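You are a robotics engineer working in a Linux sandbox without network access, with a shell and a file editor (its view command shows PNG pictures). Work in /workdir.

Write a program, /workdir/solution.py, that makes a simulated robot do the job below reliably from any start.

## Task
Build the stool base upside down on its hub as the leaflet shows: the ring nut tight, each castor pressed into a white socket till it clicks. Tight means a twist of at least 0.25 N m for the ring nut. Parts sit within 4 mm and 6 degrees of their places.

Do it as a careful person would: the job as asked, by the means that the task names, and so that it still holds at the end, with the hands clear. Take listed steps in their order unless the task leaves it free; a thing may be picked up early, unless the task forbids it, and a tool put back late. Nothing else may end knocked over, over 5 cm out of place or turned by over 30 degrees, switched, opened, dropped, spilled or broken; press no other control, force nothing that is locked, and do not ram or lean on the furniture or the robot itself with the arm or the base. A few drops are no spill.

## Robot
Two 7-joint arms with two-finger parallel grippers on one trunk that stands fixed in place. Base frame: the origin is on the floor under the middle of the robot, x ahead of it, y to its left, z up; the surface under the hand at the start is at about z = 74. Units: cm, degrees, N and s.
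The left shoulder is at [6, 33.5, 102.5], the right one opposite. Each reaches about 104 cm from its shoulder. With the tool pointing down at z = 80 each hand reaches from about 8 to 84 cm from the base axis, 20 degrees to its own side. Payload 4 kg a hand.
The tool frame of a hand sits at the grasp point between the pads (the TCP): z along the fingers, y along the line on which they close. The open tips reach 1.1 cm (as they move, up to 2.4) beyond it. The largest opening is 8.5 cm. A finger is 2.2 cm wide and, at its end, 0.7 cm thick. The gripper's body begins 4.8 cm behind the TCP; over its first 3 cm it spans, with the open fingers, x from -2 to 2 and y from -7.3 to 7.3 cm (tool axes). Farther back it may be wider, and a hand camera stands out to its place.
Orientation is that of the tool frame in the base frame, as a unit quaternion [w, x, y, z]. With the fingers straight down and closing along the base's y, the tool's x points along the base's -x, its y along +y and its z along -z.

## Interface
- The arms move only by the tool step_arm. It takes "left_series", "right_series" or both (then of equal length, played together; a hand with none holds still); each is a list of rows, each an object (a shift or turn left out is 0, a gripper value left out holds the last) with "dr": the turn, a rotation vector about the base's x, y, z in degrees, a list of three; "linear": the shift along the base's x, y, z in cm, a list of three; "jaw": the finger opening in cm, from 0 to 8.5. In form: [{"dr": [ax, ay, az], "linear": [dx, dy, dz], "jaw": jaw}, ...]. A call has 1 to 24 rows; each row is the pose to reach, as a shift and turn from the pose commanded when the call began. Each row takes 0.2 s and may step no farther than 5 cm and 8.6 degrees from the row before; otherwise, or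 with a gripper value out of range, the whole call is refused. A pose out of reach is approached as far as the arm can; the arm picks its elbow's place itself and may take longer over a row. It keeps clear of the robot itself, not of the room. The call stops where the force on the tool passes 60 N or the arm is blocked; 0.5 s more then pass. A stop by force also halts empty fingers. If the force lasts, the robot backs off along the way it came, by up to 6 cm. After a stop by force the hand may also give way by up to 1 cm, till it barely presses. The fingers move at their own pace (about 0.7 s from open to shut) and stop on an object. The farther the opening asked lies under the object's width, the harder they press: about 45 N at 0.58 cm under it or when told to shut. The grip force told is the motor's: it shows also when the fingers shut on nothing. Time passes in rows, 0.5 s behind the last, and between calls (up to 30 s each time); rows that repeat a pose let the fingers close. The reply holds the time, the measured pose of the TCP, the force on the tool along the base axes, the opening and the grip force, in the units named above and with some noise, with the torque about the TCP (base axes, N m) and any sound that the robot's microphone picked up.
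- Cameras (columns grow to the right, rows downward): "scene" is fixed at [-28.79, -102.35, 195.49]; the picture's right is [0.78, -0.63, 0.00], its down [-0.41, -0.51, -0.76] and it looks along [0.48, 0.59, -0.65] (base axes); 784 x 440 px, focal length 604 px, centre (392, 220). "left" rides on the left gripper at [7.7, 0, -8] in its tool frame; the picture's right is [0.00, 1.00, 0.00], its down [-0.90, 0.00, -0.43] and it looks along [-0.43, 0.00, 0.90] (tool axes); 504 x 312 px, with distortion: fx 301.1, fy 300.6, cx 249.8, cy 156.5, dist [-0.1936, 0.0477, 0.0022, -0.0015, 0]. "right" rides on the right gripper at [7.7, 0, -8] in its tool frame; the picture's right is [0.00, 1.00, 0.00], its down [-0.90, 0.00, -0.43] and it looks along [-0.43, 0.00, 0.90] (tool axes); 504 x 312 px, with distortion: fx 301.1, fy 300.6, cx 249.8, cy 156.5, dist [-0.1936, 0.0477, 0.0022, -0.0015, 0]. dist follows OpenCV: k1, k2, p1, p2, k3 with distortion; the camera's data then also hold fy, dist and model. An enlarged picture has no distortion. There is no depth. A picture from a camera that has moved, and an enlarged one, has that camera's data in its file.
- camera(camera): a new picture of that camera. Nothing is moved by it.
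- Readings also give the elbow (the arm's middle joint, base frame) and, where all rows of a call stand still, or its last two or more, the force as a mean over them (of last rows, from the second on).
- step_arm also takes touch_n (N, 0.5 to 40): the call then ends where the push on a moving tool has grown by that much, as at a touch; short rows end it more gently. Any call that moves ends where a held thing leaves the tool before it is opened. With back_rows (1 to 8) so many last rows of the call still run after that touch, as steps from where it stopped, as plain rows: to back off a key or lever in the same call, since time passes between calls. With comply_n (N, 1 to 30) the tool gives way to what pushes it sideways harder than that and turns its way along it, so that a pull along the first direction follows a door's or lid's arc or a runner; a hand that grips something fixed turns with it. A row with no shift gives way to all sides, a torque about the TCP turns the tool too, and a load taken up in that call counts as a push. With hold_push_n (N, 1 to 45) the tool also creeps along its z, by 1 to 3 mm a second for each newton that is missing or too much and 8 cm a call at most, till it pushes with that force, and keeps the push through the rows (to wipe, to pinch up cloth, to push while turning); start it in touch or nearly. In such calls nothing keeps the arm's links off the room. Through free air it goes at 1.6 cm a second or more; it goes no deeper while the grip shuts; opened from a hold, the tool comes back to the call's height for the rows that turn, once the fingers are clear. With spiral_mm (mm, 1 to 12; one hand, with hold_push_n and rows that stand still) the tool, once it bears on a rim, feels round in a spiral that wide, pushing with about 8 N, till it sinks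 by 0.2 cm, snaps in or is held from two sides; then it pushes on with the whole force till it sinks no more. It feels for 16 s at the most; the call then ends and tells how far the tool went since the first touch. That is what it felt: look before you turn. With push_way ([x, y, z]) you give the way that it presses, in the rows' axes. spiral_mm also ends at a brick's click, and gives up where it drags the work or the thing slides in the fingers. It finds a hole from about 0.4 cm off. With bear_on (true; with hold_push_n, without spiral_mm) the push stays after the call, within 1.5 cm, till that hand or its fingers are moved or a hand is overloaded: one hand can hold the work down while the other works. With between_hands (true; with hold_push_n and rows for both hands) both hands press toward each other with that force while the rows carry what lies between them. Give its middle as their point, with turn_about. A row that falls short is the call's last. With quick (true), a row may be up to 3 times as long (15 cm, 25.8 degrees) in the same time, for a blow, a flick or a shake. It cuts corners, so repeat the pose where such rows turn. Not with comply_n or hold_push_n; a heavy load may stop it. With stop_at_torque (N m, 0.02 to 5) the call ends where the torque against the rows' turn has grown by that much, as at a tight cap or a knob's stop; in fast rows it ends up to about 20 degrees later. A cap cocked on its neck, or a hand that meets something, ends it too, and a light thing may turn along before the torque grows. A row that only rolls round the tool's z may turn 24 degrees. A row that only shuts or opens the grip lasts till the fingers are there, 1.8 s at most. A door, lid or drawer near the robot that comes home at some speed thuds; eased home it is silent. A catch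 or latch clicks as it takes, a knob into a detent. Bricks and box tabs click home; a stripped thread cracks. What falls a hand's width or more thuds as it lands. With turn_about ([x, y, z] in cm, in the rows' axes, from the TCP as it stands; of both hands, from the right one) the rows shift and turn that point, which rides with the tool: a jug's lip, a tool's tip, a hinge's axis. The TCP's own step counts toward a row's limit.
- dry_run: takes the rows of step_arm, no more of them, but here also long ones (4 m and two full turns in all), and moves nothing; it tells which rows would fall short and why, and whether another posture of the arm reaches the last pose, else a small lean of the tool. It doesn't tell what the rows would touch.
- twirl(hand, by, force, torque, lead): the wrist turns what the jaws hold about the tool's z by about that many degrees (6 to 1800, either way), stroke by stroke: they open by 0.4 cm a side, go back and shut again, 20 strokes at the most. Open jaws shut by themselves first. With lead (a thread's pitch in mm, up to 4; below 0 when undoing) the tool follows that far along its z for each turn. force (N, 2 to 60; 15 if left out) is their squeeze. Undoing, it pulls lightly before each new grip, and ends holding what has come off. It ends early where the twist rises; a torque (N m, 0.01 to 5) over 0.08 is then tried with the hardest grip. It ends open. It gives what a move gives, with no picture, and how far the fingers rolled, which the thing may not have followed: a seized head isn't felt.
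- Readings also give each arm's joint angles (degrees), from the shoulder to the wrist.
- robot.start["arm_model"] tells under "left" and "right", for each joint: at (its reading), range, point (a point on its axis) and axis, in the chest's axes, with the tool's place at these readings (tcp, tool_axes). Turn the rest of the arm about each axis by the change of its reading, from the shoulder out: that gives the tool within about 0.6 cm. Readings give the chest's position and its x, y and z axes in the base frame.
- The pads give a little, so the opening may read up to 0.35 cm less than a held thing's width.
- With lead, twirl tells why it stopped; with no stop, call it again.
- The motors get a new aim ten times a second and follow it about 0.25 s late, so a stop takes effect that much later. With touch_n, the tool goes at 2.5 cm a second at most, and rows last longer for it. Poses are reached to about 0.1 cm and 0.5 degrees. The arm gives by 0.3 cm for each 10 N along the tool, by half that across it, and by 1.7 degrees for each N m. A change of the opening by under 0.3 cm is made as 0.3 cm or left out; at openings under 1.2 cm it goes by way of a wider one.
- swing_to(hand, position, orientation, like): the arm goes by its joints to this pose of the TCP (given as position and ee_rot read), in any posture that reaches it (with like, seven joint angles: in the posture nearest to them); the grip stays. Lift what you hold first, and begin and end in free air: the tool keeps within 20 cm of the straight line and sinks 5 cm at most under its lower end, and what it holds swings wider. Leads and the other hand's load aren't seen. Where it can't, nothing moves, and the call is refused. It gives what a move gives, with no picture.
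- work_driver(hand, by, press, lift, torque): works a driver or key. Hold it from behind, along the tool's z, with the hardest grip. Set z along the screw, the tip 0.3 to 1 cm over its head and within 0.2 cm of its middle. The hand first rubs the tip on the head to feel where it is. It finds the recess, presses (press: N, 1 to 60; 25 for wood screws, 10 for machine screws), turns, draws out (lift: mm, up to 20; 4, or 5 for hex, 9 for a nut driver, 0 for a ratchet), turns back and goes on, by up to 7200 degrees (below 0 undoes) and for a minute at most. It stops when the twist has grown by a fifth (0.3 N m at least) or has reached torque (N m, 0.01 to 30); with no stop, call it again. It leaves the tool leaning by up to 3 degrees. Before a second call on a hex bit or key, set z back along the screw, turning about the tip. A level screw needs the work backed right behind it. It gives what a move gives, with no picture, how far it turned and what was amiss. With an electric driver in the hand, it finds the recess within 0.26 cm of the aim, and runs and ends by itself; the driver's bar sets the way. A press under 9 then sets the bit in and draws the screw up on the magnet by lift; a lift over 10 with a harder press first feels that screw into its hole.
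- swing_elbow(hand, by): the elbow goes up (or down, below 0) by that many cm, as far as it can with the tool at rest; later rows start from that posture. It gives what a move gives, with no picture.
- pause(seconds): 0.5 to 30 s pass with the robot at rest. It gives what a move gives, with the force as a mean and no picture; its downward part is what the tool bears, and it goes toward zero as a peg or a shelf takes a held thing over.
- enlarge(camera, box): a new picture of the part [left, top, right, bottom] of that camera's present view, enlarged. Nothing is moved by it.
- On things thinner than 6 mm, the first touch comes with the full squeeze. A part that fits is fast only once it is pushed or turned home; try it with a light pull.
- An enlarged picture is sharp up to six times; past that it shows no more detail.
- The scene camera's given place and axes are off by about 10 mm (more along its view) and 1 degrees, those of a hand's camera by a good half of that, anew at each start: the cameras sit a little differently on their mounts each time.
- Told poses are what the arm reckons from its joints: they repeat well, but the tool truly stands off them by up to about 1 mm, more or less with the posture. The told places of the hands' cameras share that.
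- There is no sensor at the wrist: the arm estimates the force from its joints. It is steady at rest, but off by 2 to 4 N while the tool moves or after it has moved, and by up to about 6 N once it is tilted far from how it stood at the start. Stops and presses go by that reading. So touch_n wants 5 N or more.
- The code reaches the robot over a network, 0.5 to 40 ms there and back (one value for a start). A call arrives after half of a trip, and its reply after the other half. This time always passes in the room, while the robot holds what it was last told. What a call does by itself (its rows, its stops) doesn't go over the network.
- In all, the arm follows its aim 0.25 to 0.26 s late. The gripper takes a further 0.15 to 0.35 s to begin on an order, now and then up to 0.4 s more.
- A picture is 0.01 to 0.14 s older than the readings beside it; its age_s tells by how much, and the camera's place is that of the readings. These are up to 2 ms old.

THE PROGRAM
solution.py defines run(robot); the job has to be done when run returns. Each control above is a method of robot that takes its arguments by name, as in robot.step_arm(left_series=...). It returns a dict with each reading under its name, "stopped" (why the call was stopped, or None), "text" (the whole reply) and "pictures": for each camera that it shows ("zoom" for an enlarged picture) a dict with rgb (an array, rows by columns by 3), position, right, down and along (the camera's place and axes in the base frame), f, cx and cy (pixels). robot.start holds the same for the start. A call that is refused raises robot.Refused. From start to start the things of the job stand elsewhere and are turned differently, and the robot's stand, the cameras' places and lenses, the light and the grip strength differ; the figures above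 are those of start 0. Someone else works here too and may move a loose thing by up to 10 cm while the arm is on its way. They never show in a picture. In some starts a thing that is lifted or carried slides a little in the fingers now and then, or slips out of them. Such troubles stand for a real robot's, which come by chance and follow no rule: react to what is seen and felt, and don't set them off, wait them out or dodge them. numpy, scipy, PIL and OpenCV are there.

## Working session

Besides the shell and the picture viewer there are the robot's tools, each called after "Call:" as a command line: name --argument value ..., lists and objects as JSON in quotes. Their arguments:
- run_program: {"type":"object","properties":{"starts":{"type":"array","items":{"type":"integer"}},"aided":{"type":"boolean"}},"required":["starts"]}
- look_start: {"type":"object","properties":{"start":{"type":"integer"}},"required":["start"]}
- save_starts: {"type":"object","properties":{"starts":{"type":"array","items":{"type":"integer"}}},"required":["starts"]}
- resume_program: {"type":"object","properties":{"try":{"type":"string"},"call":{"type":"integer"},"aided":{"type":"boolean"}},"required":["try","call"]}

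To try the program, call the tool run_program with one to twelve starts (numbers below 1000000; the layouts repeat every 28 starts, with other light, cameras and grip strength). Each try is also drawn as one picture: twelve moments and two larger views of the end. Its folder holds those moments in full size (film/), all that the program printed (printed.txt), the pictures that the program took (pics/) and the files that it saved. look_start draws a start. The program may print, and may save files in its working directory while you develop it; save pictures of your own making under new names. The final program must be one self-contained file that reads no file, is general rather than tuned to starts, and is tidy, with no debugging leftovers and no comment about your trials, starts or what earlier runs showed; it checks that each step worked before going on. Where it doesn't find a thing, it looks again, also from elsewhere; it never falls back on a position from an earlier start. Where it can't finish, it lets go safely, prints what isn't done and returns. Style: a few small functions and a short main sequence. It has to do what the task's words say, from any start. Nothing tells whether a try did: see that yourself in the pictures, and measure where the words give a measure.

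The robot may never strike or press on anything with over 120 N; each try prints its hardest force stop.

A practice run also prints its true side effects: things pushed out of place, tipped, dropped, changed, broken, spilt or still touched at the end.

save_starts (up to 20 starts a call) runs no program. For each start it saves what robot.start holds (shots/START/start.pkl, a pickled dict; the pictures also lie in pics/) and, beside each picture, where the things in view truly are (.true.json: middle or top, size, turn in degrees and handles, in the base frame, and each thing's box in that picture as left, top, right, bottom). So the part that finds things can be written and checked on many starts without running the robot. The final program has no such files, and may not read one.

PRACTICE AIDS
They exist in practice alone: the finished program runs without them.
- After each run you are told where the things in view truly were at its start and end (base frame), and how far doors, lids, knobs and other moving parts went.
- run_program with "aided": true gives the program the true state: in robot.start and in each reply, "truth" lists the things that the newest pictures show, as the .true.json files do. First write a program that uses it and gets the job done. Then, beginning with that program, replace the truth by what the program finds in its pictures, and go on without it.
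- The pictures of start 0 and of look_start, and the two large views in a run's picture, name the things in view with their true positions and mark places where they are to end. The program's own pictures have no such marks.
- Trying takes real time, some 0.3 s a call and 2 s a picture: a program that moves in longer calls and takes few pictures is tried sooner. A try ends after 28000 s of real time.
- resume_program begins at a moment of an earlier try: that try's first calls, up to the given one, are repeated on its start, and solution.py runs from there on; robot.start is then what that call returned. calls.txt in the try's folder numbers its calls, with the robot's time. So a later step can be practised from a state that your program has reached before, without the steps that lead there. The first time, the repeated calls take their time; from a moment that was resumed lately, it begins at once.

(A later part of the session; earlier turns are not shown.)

View /workdir/v/a.png

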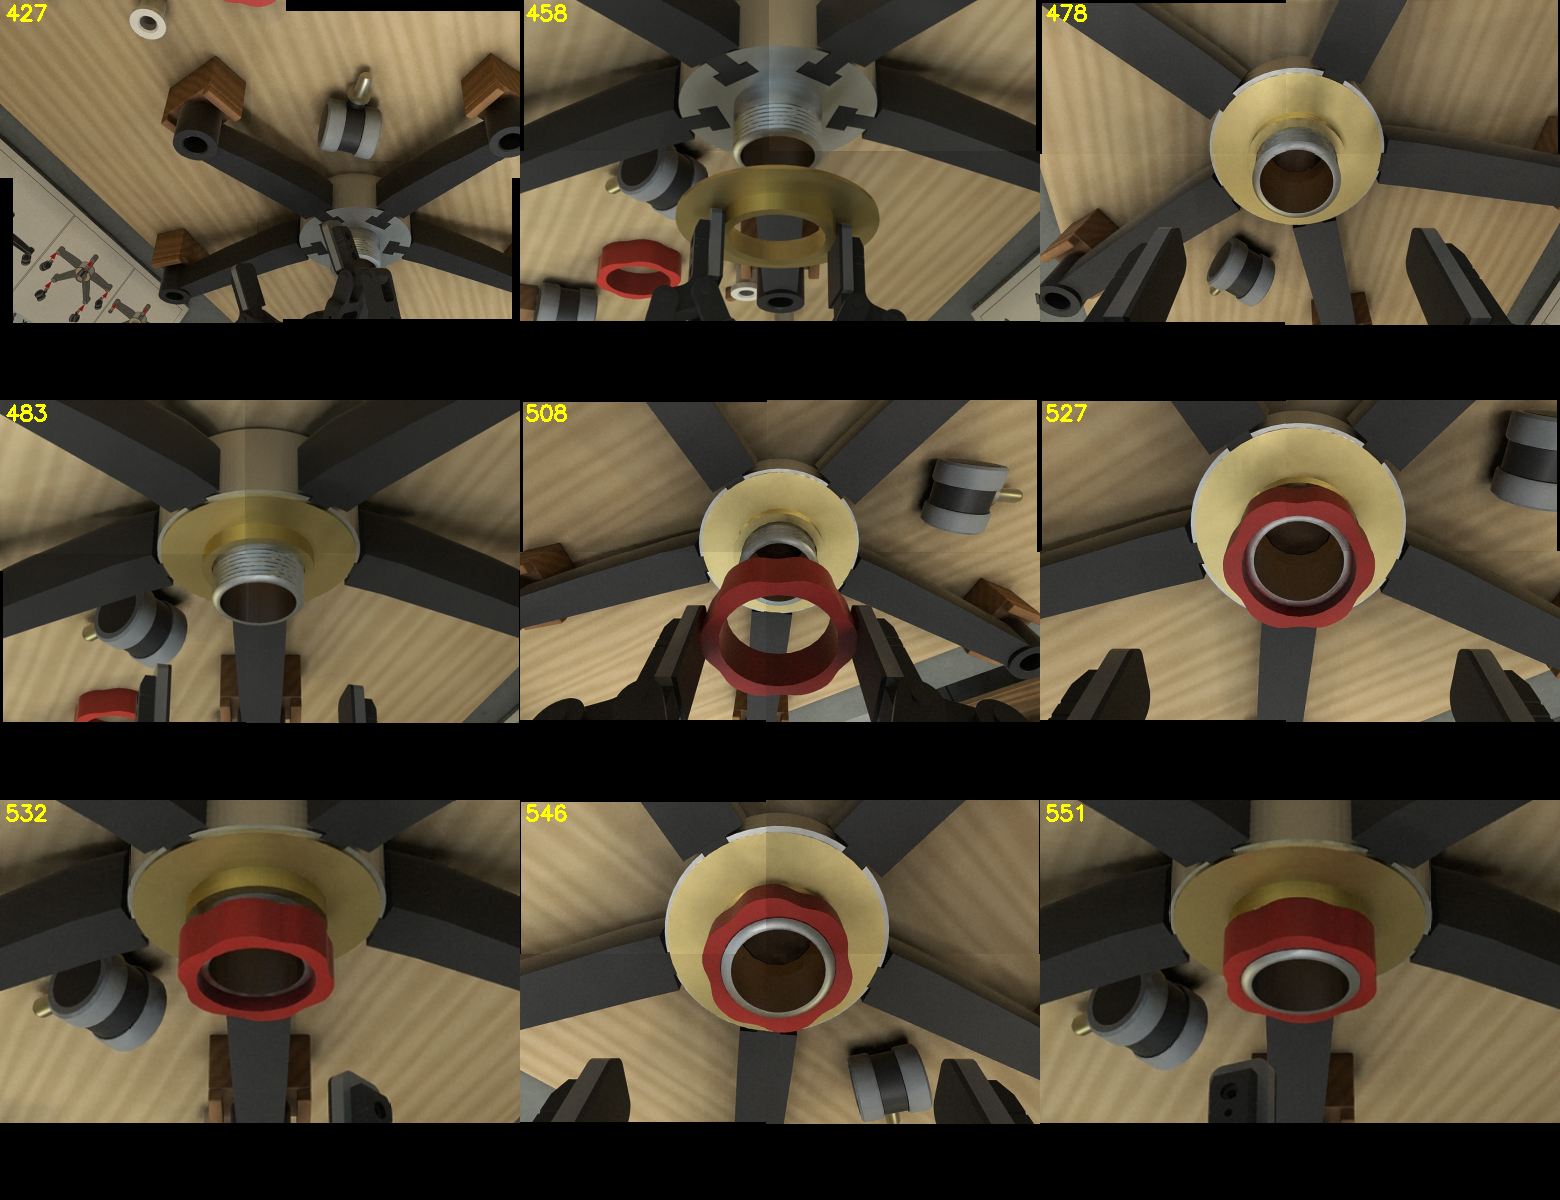

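```bash
cd /workdir; python3 dev/sheet.py 043_start145 x list 1080 2000; python3 dev/sheet.py 043_start145 v/a.png 828 1087 1103 1117 1133 1142 1155 1163 1178 1186;  tail -75 runs/043_start145/calls.txt | awk '{printf "%s:%s:%s  ", $1,$2,substr($4,1,4)} NR%10==0{print ""}'
```

```text
1087 4 [58.89, -21.29, 91.85] [0.2947, 0.3771, -0.878]
1092 1 [52.68, 42.51, 112.72] [0.2578, -0.7872, -0.5603]
1103 4 [58.46, -15.46, 89.03] [0.0019, -0.511, -0.8597]
1108 1 [52.68, 42.51, 112.72] [0.2578, -0.7872, -0.5603]
1117 4 [58.36, -25.98, 94.95] [-0.0021, 0.4312, -0.9023]
1122 1 [52.68, 42.51, 112.72] [0.2578, -0.7872, -0.5603]
1133 4 [59.7, -24.16, 90.72] [-0.5589, 0.7494, -0.3551]
1138 1 [52.68, 42.51, 112.72] [0.2578, -0.7872, -0.5603]
1142 4 [59.38, -24.56, 88.27] [-0.5658, 0.7447, -0.354]
1147 1 [52.68, 42.5, 112.72] [0.2577, -0.7872, -0.5603]
1155 4 [59.0, -24.72, 90.94] [-0.5343, 0.7602, -0.3695]
1160 1 [52.68, 42.5, 112.72] [0.2578, -0.7872, -0.5603]
1163 4 [58.9, -24.75, 89.09] [-0.5306, 0.7557, -0.3839]
1168 1 [52.68, 42.5, 112.72] [0.2578, -0.7872, -0.5603]
1178 4 [56.21, -25.89, 91.75] [-0.3352, 0.858, -0.3891]
1183 1 [52.68, 42.51, 112.72] [0.2578, -0.7872, -0.5603]
1186 4 [56.22, -24.93, 89.79] [-0.3307, 0.8629, -0.3822]
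1191 1 [52.68, 42.5, 112.72] [0.2577, -0.7872, -0.5603]
1067:1458.0:step  1068:1460.2:step  1069:1461.8:step  1070:1462.9:step  1071:1464.4:step  1072:1465.6:step  1073:1475.4:swin  1074:1476.2:step  1075:1477.3:paus  1076:1477.3:enla  
1077:1477.3:enla  1078:1477.3:enla  1079:1477.4:enla  1080:1478.5:paus  1081:1478.5:enla  1082:1481.5:step  1083:1482.5:paus  1084:1482.6:enla  1085:1482.6:enla  1086:1482.6:enla  
1087:1482.6:enla  1088:1483.8:paus  1089:1483.8:enla  1090:1486.4:step  1091:1487.8:step  1092:1489.5:step  1093:1490.2:step  1094:1491.1:swin  1095:1491.8:step  1096:1492.8:paus  
1097:1492.8:enla  1098:1492.8:enla  1099:1492.9:enla  1100:1492.9:enla  1101:1494.1:paus  1102:1494.1:enla  1103:1496.9:step  1104:1497.9:paus  1105:1497.9:enla  1106:1498.0:enla  
1107:1498.0:enla  1108:1498.0:enla  1109:1499.2:paus  1110:1499.2:enla  1111:1501.8:step  1112:1503.3:step  1113:1520.4:step  1114:1521.8:step  1115:1523.5:step  1116:1525.0:step  
1117:1526.3:swin  1118:1527.0:step  1119:1528.0:paus  1120:1528.1:enla  1121:1528.1:enla  1122:1528.1:enla  1123:1528.1:enla  1124:1529.3:paus  1125:1529.3:enla  1126:1532.0:step  
1127:1533.0:paus  1128:1533.0:enla  1129:1533.1:enla  1130:1533.1:enla  1131:1533.1:enla  1132:1534.3:paus  1133:1534.3:enla  1134:1539.4:step  1135:1541.2:step  1136:1542.4:step  
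1137:1544.4:step  1138:1545.8:step  1139:1547.3:paus  1140:1548.8:paus  1141:1551.1:swin  
```

View /workdir/v/a.png

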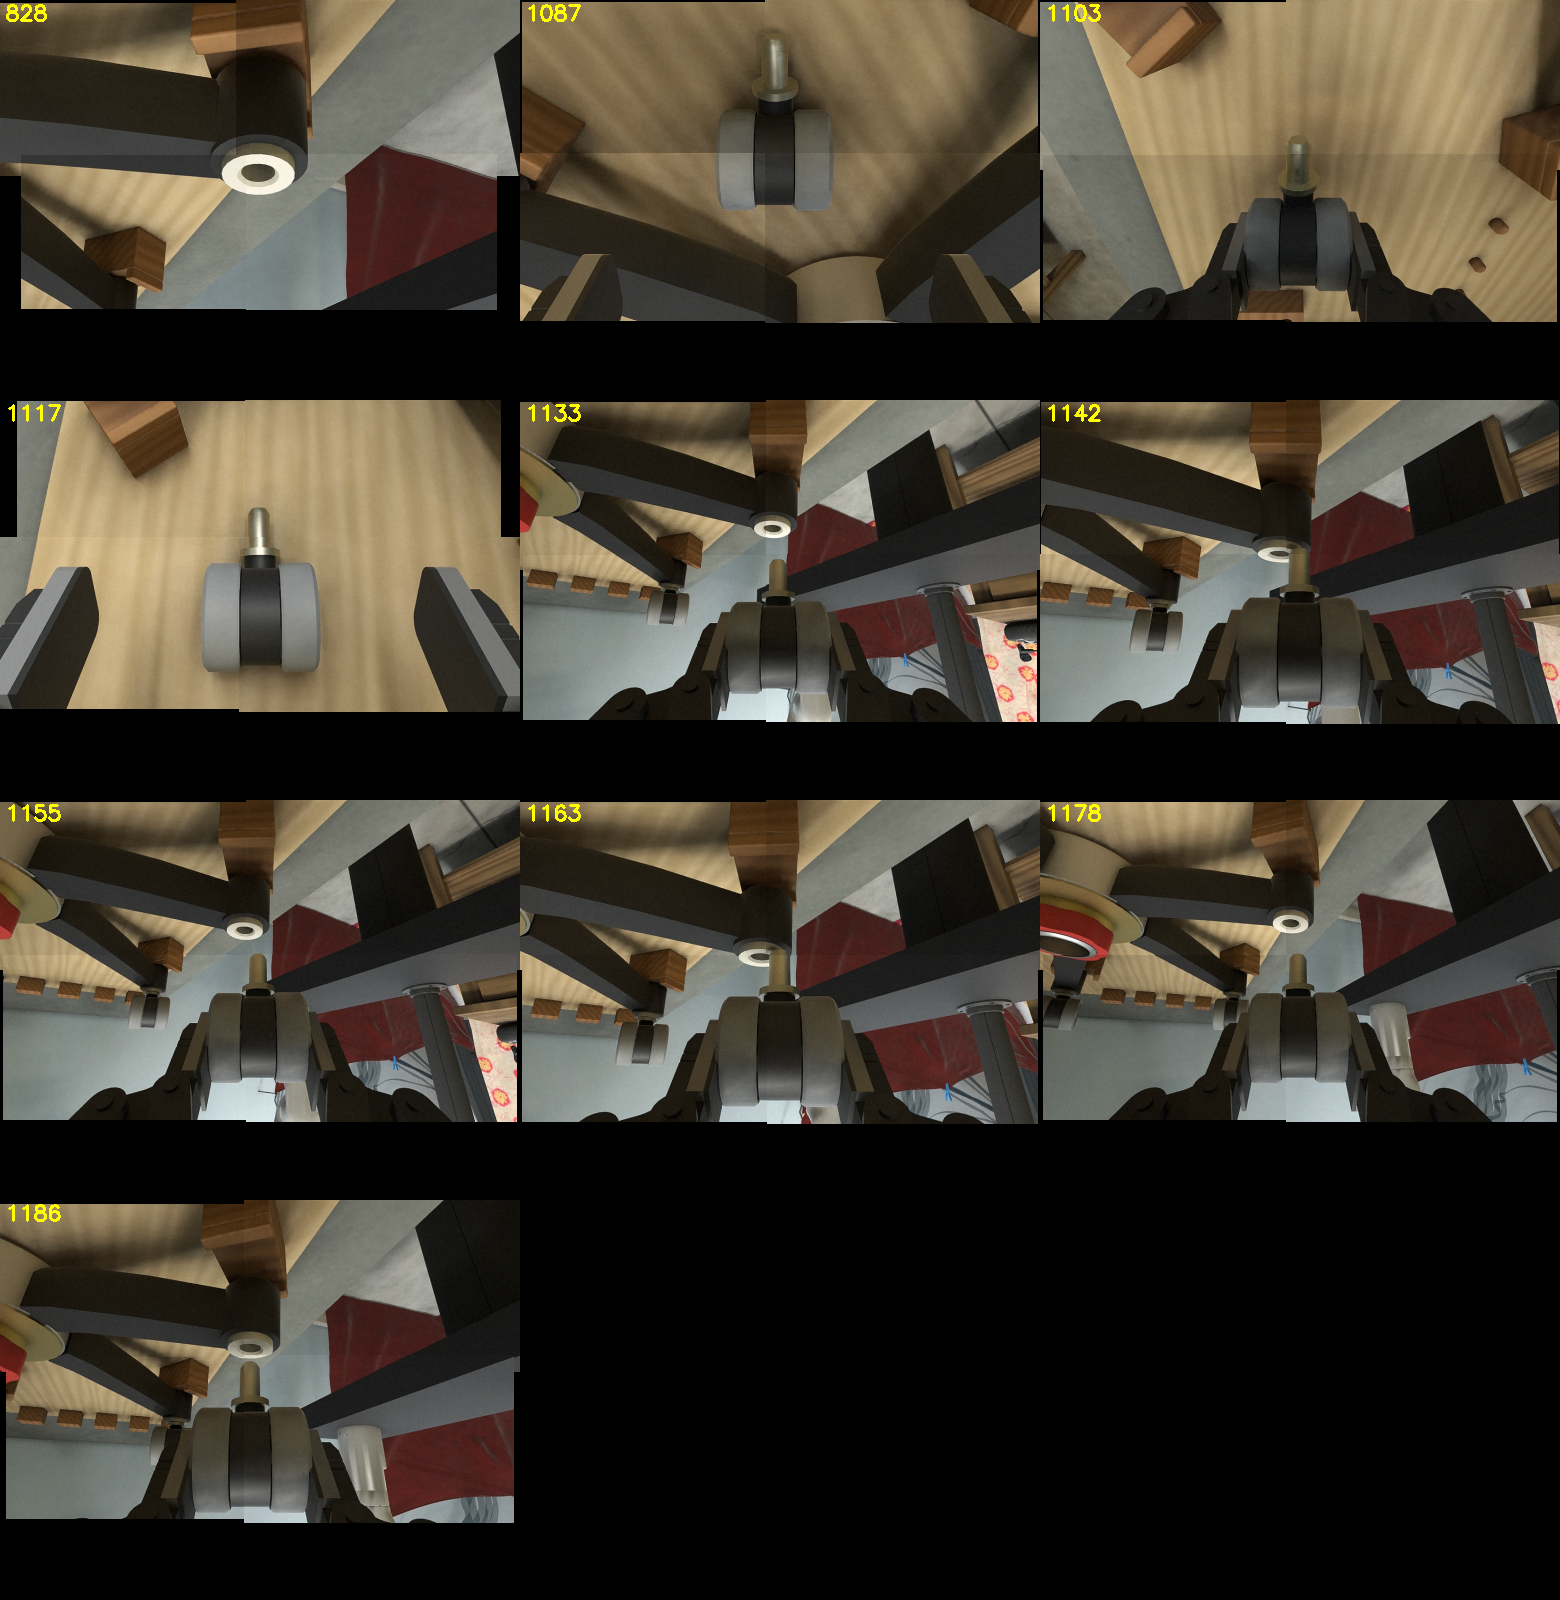

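```bash
cd /workdir; python3 dev/sheet.py 043_start145 x list 820 1090 | awk '$2==1' | awk '{printf "%s ", $1}'; python3 dev/sheet.py 043_start145 v/a.png 932 952 958 964 972 988 1027 1041 1058
```

```text
822 833 844 864 873 891 937 977 993 1001 1015 1032 1046 
```

View /workdir/v/a.png

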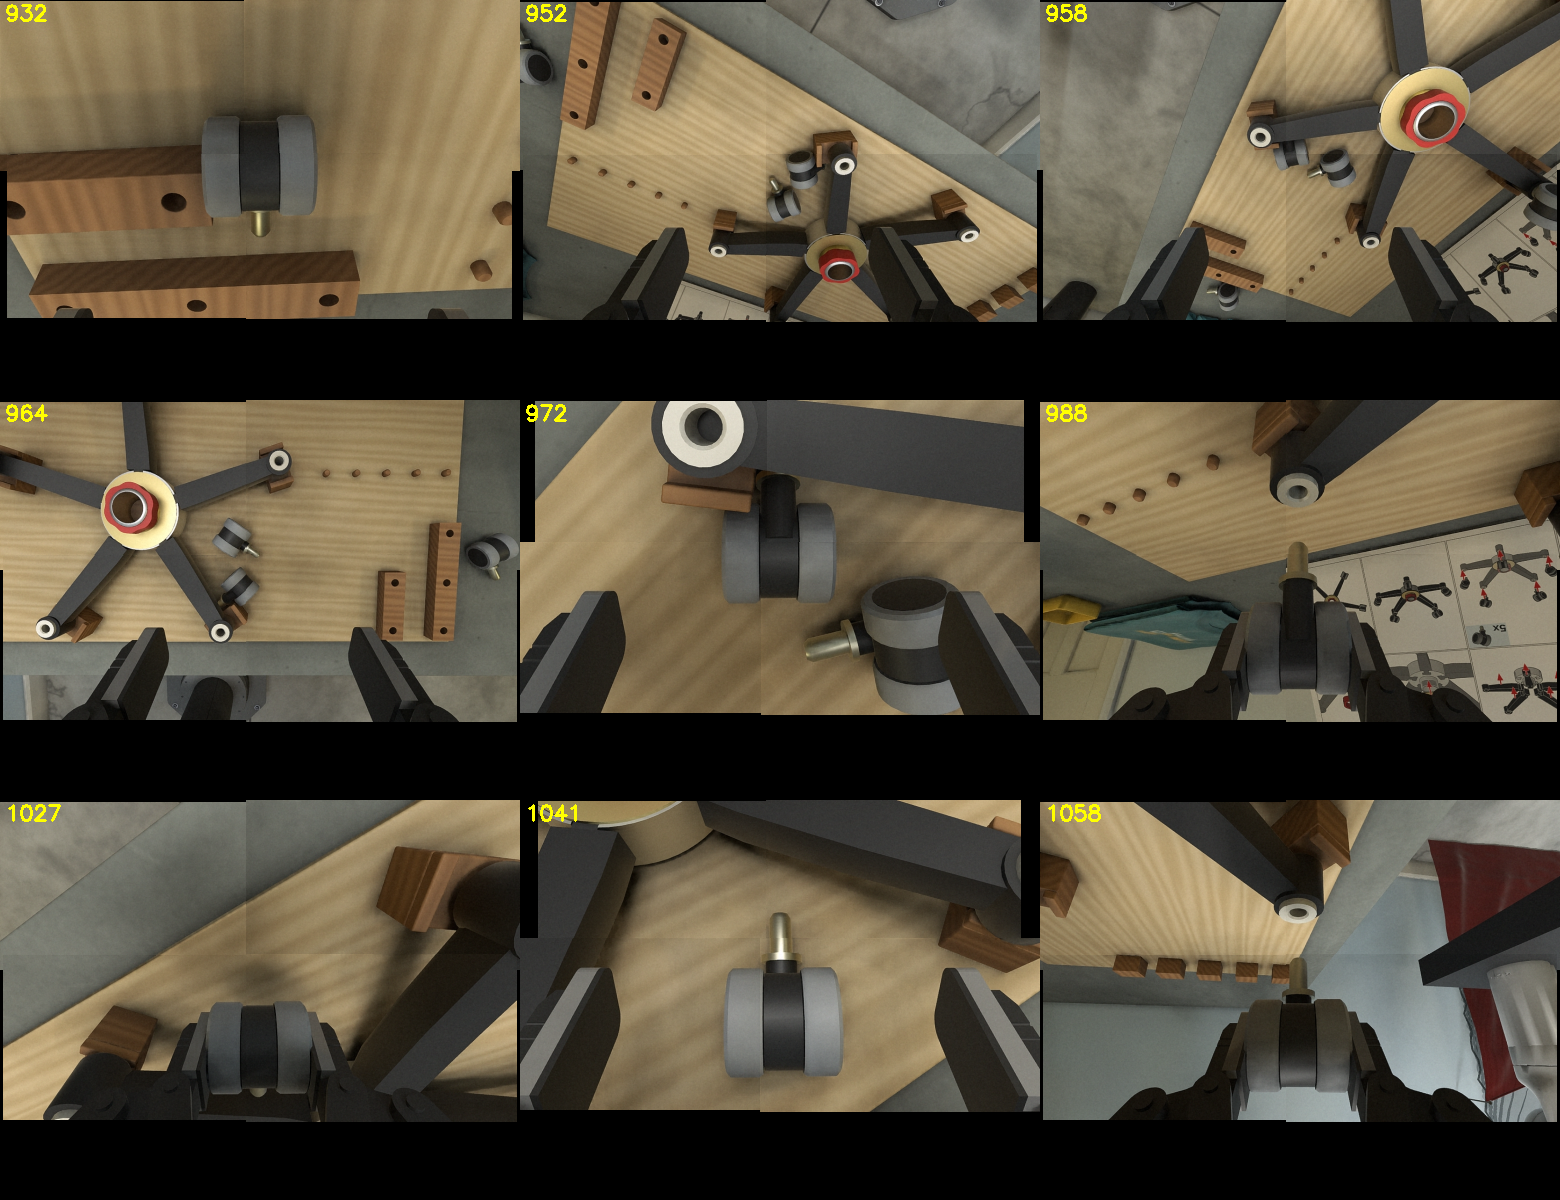

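```bash
cd /workdir; cat src/10_geom.py src/35_kinds.py
```

```text
"""Builds the stool base upside down on its hub: five legs, the plate, the ring nut, five sockets and five castors.

Things are found by fitting the edges of their shapes to the pictures of the hands' cameras, which are first calibrated
on the hub. One hand works while the other watches. A part is looked at before it is gripped, as it hangs over its seat
and once it is in; after any trouble the hands are emptied, the place is looked at afresh and the step is tried again.

Units are cm, degrees and N; poses are 4x4 matrices in the base frame unless another is named.
"""
from collections import namedtuple
from contextlib import suppress
from copy import copy
from functools import cached_property, lru_cache
from heapq import heappop, heappush
from itertools import chain, islice, product

import cv2
import numpy as np
from scipy.optimize import least_squares
from scipy.spatial import ConvexHull
from scipy.spatial.transform import Rotation

# ---------------------------------------------------------------- poses

X, Y, Z = np.eye(3)
norm, inv = np.linalg.norm, np.linalg.inv
random = np.random.default_rng(0)


def unit(v):
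    return v / np.maximum(norm(v, axis=-1, keepdims=True), 1e-9)


def pose(shift=(0, 0, 0), turn=(0, 0, 0)):
    """A 4x4 pose (or a stack of them) from a shift and a rotation vector in degrees."""
    shift, turn = np.broadcast_arrays(np.array(shift, float), np.array(turn, float))
    T = np.zeros(shift.shape[:-1] + (4, 4))
    T[..., :3, :3] = Rotation.from_rotvec(np.radians(turn).reshape(-1, 3)).as_matrix().reshape(shift.shape + (3,))
    T[..., :3, 3], T[..., 3, 3] = shift, 1
    return T


def frame(origin, axes):
    return pose(origin, Rotation.from_matrix(np.transpose(axes)).as_rotvec(degrees=True))


def spin(axis, degrees):
    return pose(turn=np.multiply.outer(degrees, axis))


def put(T, points):
    """Points of the frame T in its parent frame."""
    points = np.asarray(points, float)
    return points @ np.swapaxes(T[..., :3, :3], -1, -2) + (T[..., None, :3, 3] if points.ndim > 1 else T[..., :3, 3])


def turn_between(A, B):
    """The rotation vector, in degrees about the base axes, that turns pose A as pose B is turned."""
    return np.degrees(Rotation.from_matrix(B[:3, :3] @ A[:3, :3].T).as_rotvec())


def angle(u, v):
    return np.degrees(np.arccos(np.clip(np.sum(unit(u) * unit(v), -1), -1, 1)))


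def raised(T, by):
    return pose(np.multiply.outer(by, Z)) @ T


def turned_about(T, point, turn):
    return pose(point) @ pose(turn=turn) @ pose(-np.asarray(point)) @ T


# ---------------------------------------------------------------- solids

SIGHTS = np.array([(np.sqrt(1 - z * z) * np.cos(2.39996 * k), np.sqrt(1 - z * z) * np.sin(2.39996 * k), z)
                   for k, z in enumerate(np.linspace(-0.995, 0.995, 160))])      # directions spread evenly all round


def flat_distance(*outlines, pad=3.0, cell=0.02):
    """The signed distance to a flat region, as a function of its two coordinates."""
    corners = np.vstack(outlines)
    low = corners.min(0) - pad
    size = ((corners.max(0) + pad - low) / cell).astype(int)
    inside = np.zeros(size[::-1], np.uint8)
    for outline in outlines:
        cv2.fillPoly(inside, [np.round((outline - low) / cell * 16).astype(np.int32)], 1, shift=4)
    table = (cv2.distanceTransform(1 - inside, cv2.DIST_L2, 5) - cv2.distanceTransform(inside, cv2.DIST_L2, 5)) * cell

    def distance(u, v):
        i, j = (u - low[0]) / cell + 0.5, (v - low[1]) / cell + 0.5
        ci, cj = np.clip(i, 0, size[0] - 1), np.clip(j, 0, size[1] - 1)
        return table[cj.astype(int), ci.astype(int)] + np.maximum(abs(i - ci), abs(j - cj)) * cell
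    return distance


def edge_rows(a, b, n1, n2, spacing=0.2):
    """Samples of the edges a-b: place, direction, the normals of both faces, and length."""
    a, b, n1, n2 = (v.reshape(-1, 3) for v in np.broadcast_arrays(a, b, n1, n2))
    length = norm(b - a, axis=1)
    count = np.ceil(length / spacing - 0.017).astype(int)
    i = np.repeat(np.arange(len(a)), count)
    part = (np.arange(len(i)) - np.repeat(np.cumsum(count) - count, count) + 0.5) / count[i]
    return np.c_[a[i] + (b - a)[i] * part[:, None], unit(b - a)[i], n1[i], n2[i], length[i] / count[i]]


def lathe(profile, sides=48):
    """A closed (radius, height) profile, anticlockwise, turned about z."""
    profile = np.array(profile, float)
    flat = flat_distance(profile, profile * [-1, 1])
    a = np.arange(sides) * 2 * np.pi / sides
    step = unit(np.roll(profile, -1, 0) - profile)

    def ring(r, z, a):
        return np.stack(np.broadcast_arrays(r[:, None] * np.cos(a), r[:, None] * np.sin(a), z[:, None]), -1)
    V, N = ring(*profile.T, a), ring(step[:, 1], -step[:, 0], a + np.pi / sides)
    wall = (abs(step[:, 1]) > 0.05) & (profile[:, 0] + np.roll(profile[:, 0], -1) > 0)
    edges = np.vstack([edge_rows(V, np.roll(V, -1, 1), N, np.roll(N, 1, 0)),
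                       edge_rows(V[wall], np.roll(V, -1, 0)[wall], N[wall], np.roll(N, 1, 1)[wall])])
    return lambda p: flat(np.hypot(p[..., 0], p[..., 1]), p[..., 2]), edges


def prism(outline, low, high, bore=0.0):
    """An anticlockwise outline drawn out along z, with a round bore if one is given."""
    outline = np.array(outline, float)
    flat = flat_distance(outline)
    A, B = (np.c_[outline, np.full(len(outline), z)] for z in (low, high))
    N = unit(np.cross(np.roll(A, -1, 0) - A, Z))
    edges = np.vstack([edge_rows(A, np.roll(A, -1, 0), N, -Z), edge_rows(B, np.roll(B, -1, 0), N, Z),
                       edge_rows(A, B, N, np.roll(N, 1, 0))])

    def distance(p):
        d = np.maximum(flat(p[..., 0], p[..., 1]), np.maximum(low - p[..., 2], p[..., 2] - high))
        return np.maximum(d, bore - np.hypot(p[..., 0], p[..., 1])) if bore else d
    return distance, edges


def hull(corners):
    corners = np.array(corners, float)
    h = ConvexHull(corners)
    face, k = np.nonzero(h.neighbors > np.arange(len(h.neighbors))[:, None])
    n1, n2 = h.equations[face, :3], h.equations[h.neighbors[face, k], :3]
    bent = angle(n1, n2) > 2
    a, b = corners[h.simplices[face, (k + 1) % 3]], corners[h.simplices[face, (k + 2) % 3]]
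    planes = np.unique(h.equations.round(4), axis=0)
    return lambda p: (p @ planes[:, :3].T + planes[:, 3]).max(-1), edge_rows(a[bent], b[bent], n1[bent], n2[bent])


def box(xs, ys, zs):
    return hull([(x, y, z) for x in xs for y in ys for z in zs])


def placed(solid, T):
    distance, e = solid
    back, R = inv(T), T[:3, :3].T
    return lambda p: distance(put(back, p)), np.c_[put(T, e[:, :3]), e[:, 3:6] @ R, e[:, 6:9] @ R, e[:, 9:12] @ R, e[:, 12]]


class Shape:
    """A union of solids, with samples of its edges and faces."""

    def __init__(self, *solids, grain=0.35, middle=None):
        self.solids, self.grain = [distance for distance, _ in solids], grain
        edges = np.vstack([edges for _, edges in solids])
        at, n1, n2 = edges[:, :3], edges[:, 6:9], edges[:, 9:12]
        bare = [self.distance(at + 0.08 * a - 0.05 * unit(b - a * np.sum(a * b, 1)[:, None])) > 0.01
                for a, b in ((n1, n2), (n2, n1))]
        self.edges = edges[bare[0] & bare[1]]
        self.sharp = angle(self.edges[:, 6:9], self.edges[:, 9:12]) > 25
        self.low, self.high = edges[:, :3].min(0), edges[:, :3].max(0)
        self.middle = (self.low + self.high) / 2 if middle is None else middle
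        self.radius = norm(edges[:, :3] - self.middle, axis=1).max()

    def distance(self, points):
        return np.min([distance(points) for distance in self.solids], axis=0)

    @cached_property
    def corners(self):
        """The outermost points in many directions."""
        return self.edges[np.unique((self.edges[:, :3] @ SIGHTS[::3].T).argmax(0)), :3]

    @cached_property
    def skin(self):
        """Points all over the surface."""
        count = int(np.clip(np.prod(self.high - self.low + 1) / self.grain ** 3 * 3, 6000, 60000))
        p = random.uniform(self.low - 0.5, self.high + 0.5, (count, 3))
        for _ in range(3):
            normal = unit(np.stack([self.distance(p + d) - self.distance(p - d) for d in 0.06 * np.eye(3)], 1))
            p = p - normal * self.distance(p)[:, None]
        p = np.vstack([self.corners, p[abs(self.distance(p)) < 0.03]])
        return p[np.unique(np.round(p / self.grain), axis=0, return_index=True)[1]]

    def hides(self, points, eye, margin=-0.06):
        """Which of the points this shape hides from the eye (all in its own frame)."""
        way = unit(eye - points)
        with np.errstate(divide="ignore", invalid="ignore"):
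            t = np.stack([(self.low - points) / way, (self.high - points) / way])
        near, far = np.maximum(t.min(0).max(1), 0.15), t.max(0).min(1)
        hidden = near < far
        steps = near[hidden, None] + (far - near)[hidden, None] * np.linspace(0, 1, 24) ** 1.3
        hidden[hidden] = self.distance(points[hidden, None] + way[hidden, None] * steps[..., None]).min(1) < margin
        return hidden

    def outline(self, eye, spacing):
        """Indices of evenly spaced samples of the edges and contours that the eye sees."""
        e = self.edges
        sight = unit(eye - e[:, :3])
        a, b = np.sum(sight * e[:, 6:9], 1), np.sum(sight * e[:, 9:12], 1)
        i = np.flatnonzero((a * b < 0) | (self.sharp & (a > 0) & (b > 0)))
        run = np.cumsum(e[i, 12] * norm(np.cross(e[i, 3:6], sight[i]), axis=1)) // spacing
        i = i[np.diff(run, prepend=-1) > 0]
        return i[~self.hides(e[i, :3], eye)]


# ---------------------------------------------------------------- the kinds of parts

def resting(shape, tilts, yaw_step):
    """A shape in each tilt at every yaw, with its middle over the origin and its lowest point on it."""
    turns = (spin(Z, np.arange(0, 360, yaw_step))[:, None] @ np.array(tilts)).reshape(-1, 4, 4)
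    shifts = -put(turns, shape.middle)
    shifts[:, 2] = -put(turns, shape.edges[::3, :3])[..., 2].min(1)
    return pose(shifts) @ turns


Grip = namedtuple("Grip", "pose held width opening cost firm")    # the tool in the part's frame, before and after it shuts


def grips(at, width, bite, headings, leans, cost=0.0, per_lean=0.0, firm=True, turn=np.eye(4), skew=0):
    """Grips across a point of a part, with the finger tips a bite beyond it; only firm ones do for fitting it.

    A grip with a skew about x rolls the part square as it shuts."""
    for heading, lean in product(headings, leans):
        T = turn @ tool_pose((0, 0, 0), heading, lean) @ pose((bite - tip_reach(width)) * Z)
        yield Grip(pose(at, skew * X) @ T, pose(at) @ T, width, width + PLAY + 0.04 * abs(skew), cost + per_lean * abs(lean), firm)


def leg_grips():
    for x, z, width, cost in ((3.8, -0.9, 3.0, 0), (6.3, -0.5, 2.9, 0.5), (9.5, 0.1, 2.65, 2)):
        for heading in (0, 180):
            yield from grips((x, 0, z), width, 1.3, [heading], LEANS, cost + heading / 360, 0.02)
        for skew in (-28, -20, -10, 10, 20, 28):
            yield from grips((x, 0, z + 0.2), width, 1.1, [0, 180], LEANS, cost + 1 + abs(skew) / 4, 0.02, skew=skew)
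        for skew, bite in ((0, 0.2), (-12, 0), (12, 0), (-22, -0.3), (22, -0.3)):
            yield from grips((x, 0, z), width, bite, [0, 180], LEANS, cost + abs(skew) / 3, 0.02, False, spin(X, 180), skew)
    yield from grips(BOSS - 1.2 * Z, 3.1, 0.9, range(0, 360, 15), LEANS, 9, 0.02, False)
    for (x, z, width, slope), roll in product(((3.6, -1.6, 3.4, 4), (9.5, -0.4, 3.1, 13), (12, 0.15, 2.95, 13)), (-90, 90)):
        for skew, bite in ((0, 0.7), (-10, 0.7), (10, 0.7), (-18, 0.55), (18, 0.55), (-26, 0.4), (26, 0.4)):
            yield from grips((x, 0, z), width, bite, [0, 180], LEANS, abs(skew) / 3, 0.02, False, spin(Y, -slope) @ spin(X, roll), skew)


def castor_grips():
    all_round = range(-180, 180, 8)
    yield from grips(WHEEL, 4.3, 1.3, [0, 180], all_round)
    yield from grips(WHEEL, 4.3, 0.6, [0, 180], all_round, 1.5)
    yield from grips(WHEEL, 4.3, -0.5, [0, 180], all_round[::2], 3, firm=False)
    yield from grips(WHEEL, 4.0, 1.6, [90, 270], range(-120, 121, 15), 3)
    for side, roll in product((-1, 1), range(0, 180, 15)):
        yield from grips(WHEEL + 1.7 * side * Y, 4.0, 0.6, [90, 270], all_round[::3], 5, 0, False, spin(Y, roll))


def socket_grips():
    yield from grips((0, 0, 0.2), 2.3, 0.55, ROUND, LEANS, 0, 0.02)
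    yield from grips((0, 0, 0.2), 2.3, 0.3, ROUND, [-50, -35, 35, 50], 2.5)
    yield from grips((0, 0, 0.2), 2.3, 0.4, ROUND, [side * lean for side in (-1, 1) for lean in range(65, 126, 15)], 3, firm=False)
    yield from grips((0, 0, -1.2), 1.6, 0.15, ROUND, [-135, -122, -110, 110, 122, 135], 4, firm=False)
    yield from grips((0, 0, -0.8), 2.4, 0.3, [0, 180], range(-60, 61, 15), 4, firm=False, turn=spin(X, -90))


def straddles(shape, grip):
    return shape.distance(put(grip.pose, hand_points(grip.opening))).min() > 0.05


def rough_grips(shape, T):
    """Grips with level jaws across a part just as it lies, for when none of its proper grips can be had."""
    for heading, lean, bite, play in product(range(0, 360, 15), range(-60, 61, 10), (0.3, 1), (PLAY, 0.7)):
        tool = inv(T) @ tool_pose(put(T, shape.middle), heading, lean)
        x, y, z = put(inv(tool), shape.skin).T
        between = y[(abs(x) < 1.1) & (z < bite)]
        if len(between) and (width := np.ptp(between)) + play < 8.5:
            tool = tool @ pose((0, between.min() + width / 2, bite - tip_reach(width)))
            if straddles(shape, grip := Grip(tool, tool, width, width + play, width - 3 * bite - 2 * play, False)):
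                yield grip


class Kind:
    """A kind of part: its colour against the board's, how it may lie, be put down and be gripped, and where it belongs."""

    def __init__(self, name, count, shape, tolerance, colour, rests, stands, grips, seats, base=None, rise=1.6, tilt=3, least=0.55, drop=0):
        self.name, self.count, self.shape, self.tolerance = name, count, shape, tolerance
        self.seats, self.base = seats, base         # its poses in the frame of the hub, or of a part of another kind
        self.colour, self.rise, self.trust = colour, rise, (0.3, 0.3, 0.12, tilt, tilt, 5)
        self.least = least                          # the share of its outline that has to be seen for a find
        self.grips = [grip for grip in grips if straddles(shape, grip)]
        rests = [resting(shape, *rest) for rest in rests]
        self.turns, self.rests = np.vstack(rests), np.repeat(range(len(rests)), [len(rest) for rest in rests])
        self.stands = np.vstack([raised(resting(shape, [tilt], 30), drop) for tilt, _ in stands])
        self.stand_costs = np.repeat([cost for _, cost in stands], 12)


def dark(light, warmth, redness):
    return (light < -0.4) & (warmth < -0.15) & (redness > -0.45)


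def white(light, warmth, redness):
    return (light > -0.05) & (warmth < -0.17)


def bright(light, warmth, redness):
    return light > -0.5


def red(light, warmth, redness):
    return redness > 0.45


ROUND, LEANS = range(0, 360, 20), range(-45, 46, 15)
LEG = Kind("leg", 5, leg_shape(), 0.5, dark, seats=SEATS,
           rests=[(spin(Y, [0, 9, 16]), 9), (spin(X, [90, -90]), 9), ([spin(X, 180) @ spin(Y, 8)], 9)],
           stands=[(spin(Y, 11), 0)],
           grips=leg_grips())
PLATE = Kind("plate", 1, plate_shape(), 0.35, bright, seats=[pose()],
             rests=[(spin(X, [0]), 360), (spin(X, [15]), 60), (spin(X, [170]), 60)],
             stands=[(pose(), 0)],
             grips=[*grips((0, 0, 0.75), 5.66, 0.35, ROUND, [0]), *grips((0, 0, 0.9), 5.66, 0.25, ROUND, [-15, 15], 2)])
NUT = Kind("ring nut", 1, nut_shape(), 0.3, red, seats=[pose(NUT_HOME * Z)],
           rests=[(spin(Z, [0, 15, 30, 45]), 360), (spin(X, [20, 45, 90]), 30)],
           stands=[(pose(), 0)],
           grips=[*grips((0, 0, 0.15), 6.25, 0.55, range(0, 360, 30), [-25, -12, 0, 12, 25], 0, 0.1),
                  *grips((0, 0, 0), 6.25, 0.5, range(0, 360, 30), [-55, 55], 4, firm=False)])
SOCKET = Kind("socket", 5, socket_shape(), 0.17, white, seats=[pose(BOSS)], base=LEG, tilt=1.5, least=0.5, drop=0.3,
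              rests=[(spin(X, [0]), 360), (spin(X, [180]), 360), (spin(X, [79]), 20)],
              stands=[(pose(), 0), *((spin(X, 79) @ spin(Z, roll), 6) for roll in range(0, 360, 40))],
              grips=socket_grips())
CASTOR = Kind("castor", 5, Shape(*sum(castor_solids(), []), grain=0.5, middle=WHEEL), 0.3, dark,
              seats=[pose(0.41 * Z)], base=SOCKET, rise=2.8, least=0.5,
              rests=[(spin(Y, [-95, 0, 180]), 20), (spin(X, [90, 60, 30, -30]) @ spin(Y, -95), 30)],
              stands=[(spin(Y, -95), 0), (spin(Y, 62), 1), (spin(X, 90), 3), (spin(X, -90), 3), (spin(Y, -130), 5), (spin(Y, 100), 5)],
              grips=castor_grips())
KINDS = (PLATE, NUT, LEG, CASTOR, SOCKET)
```

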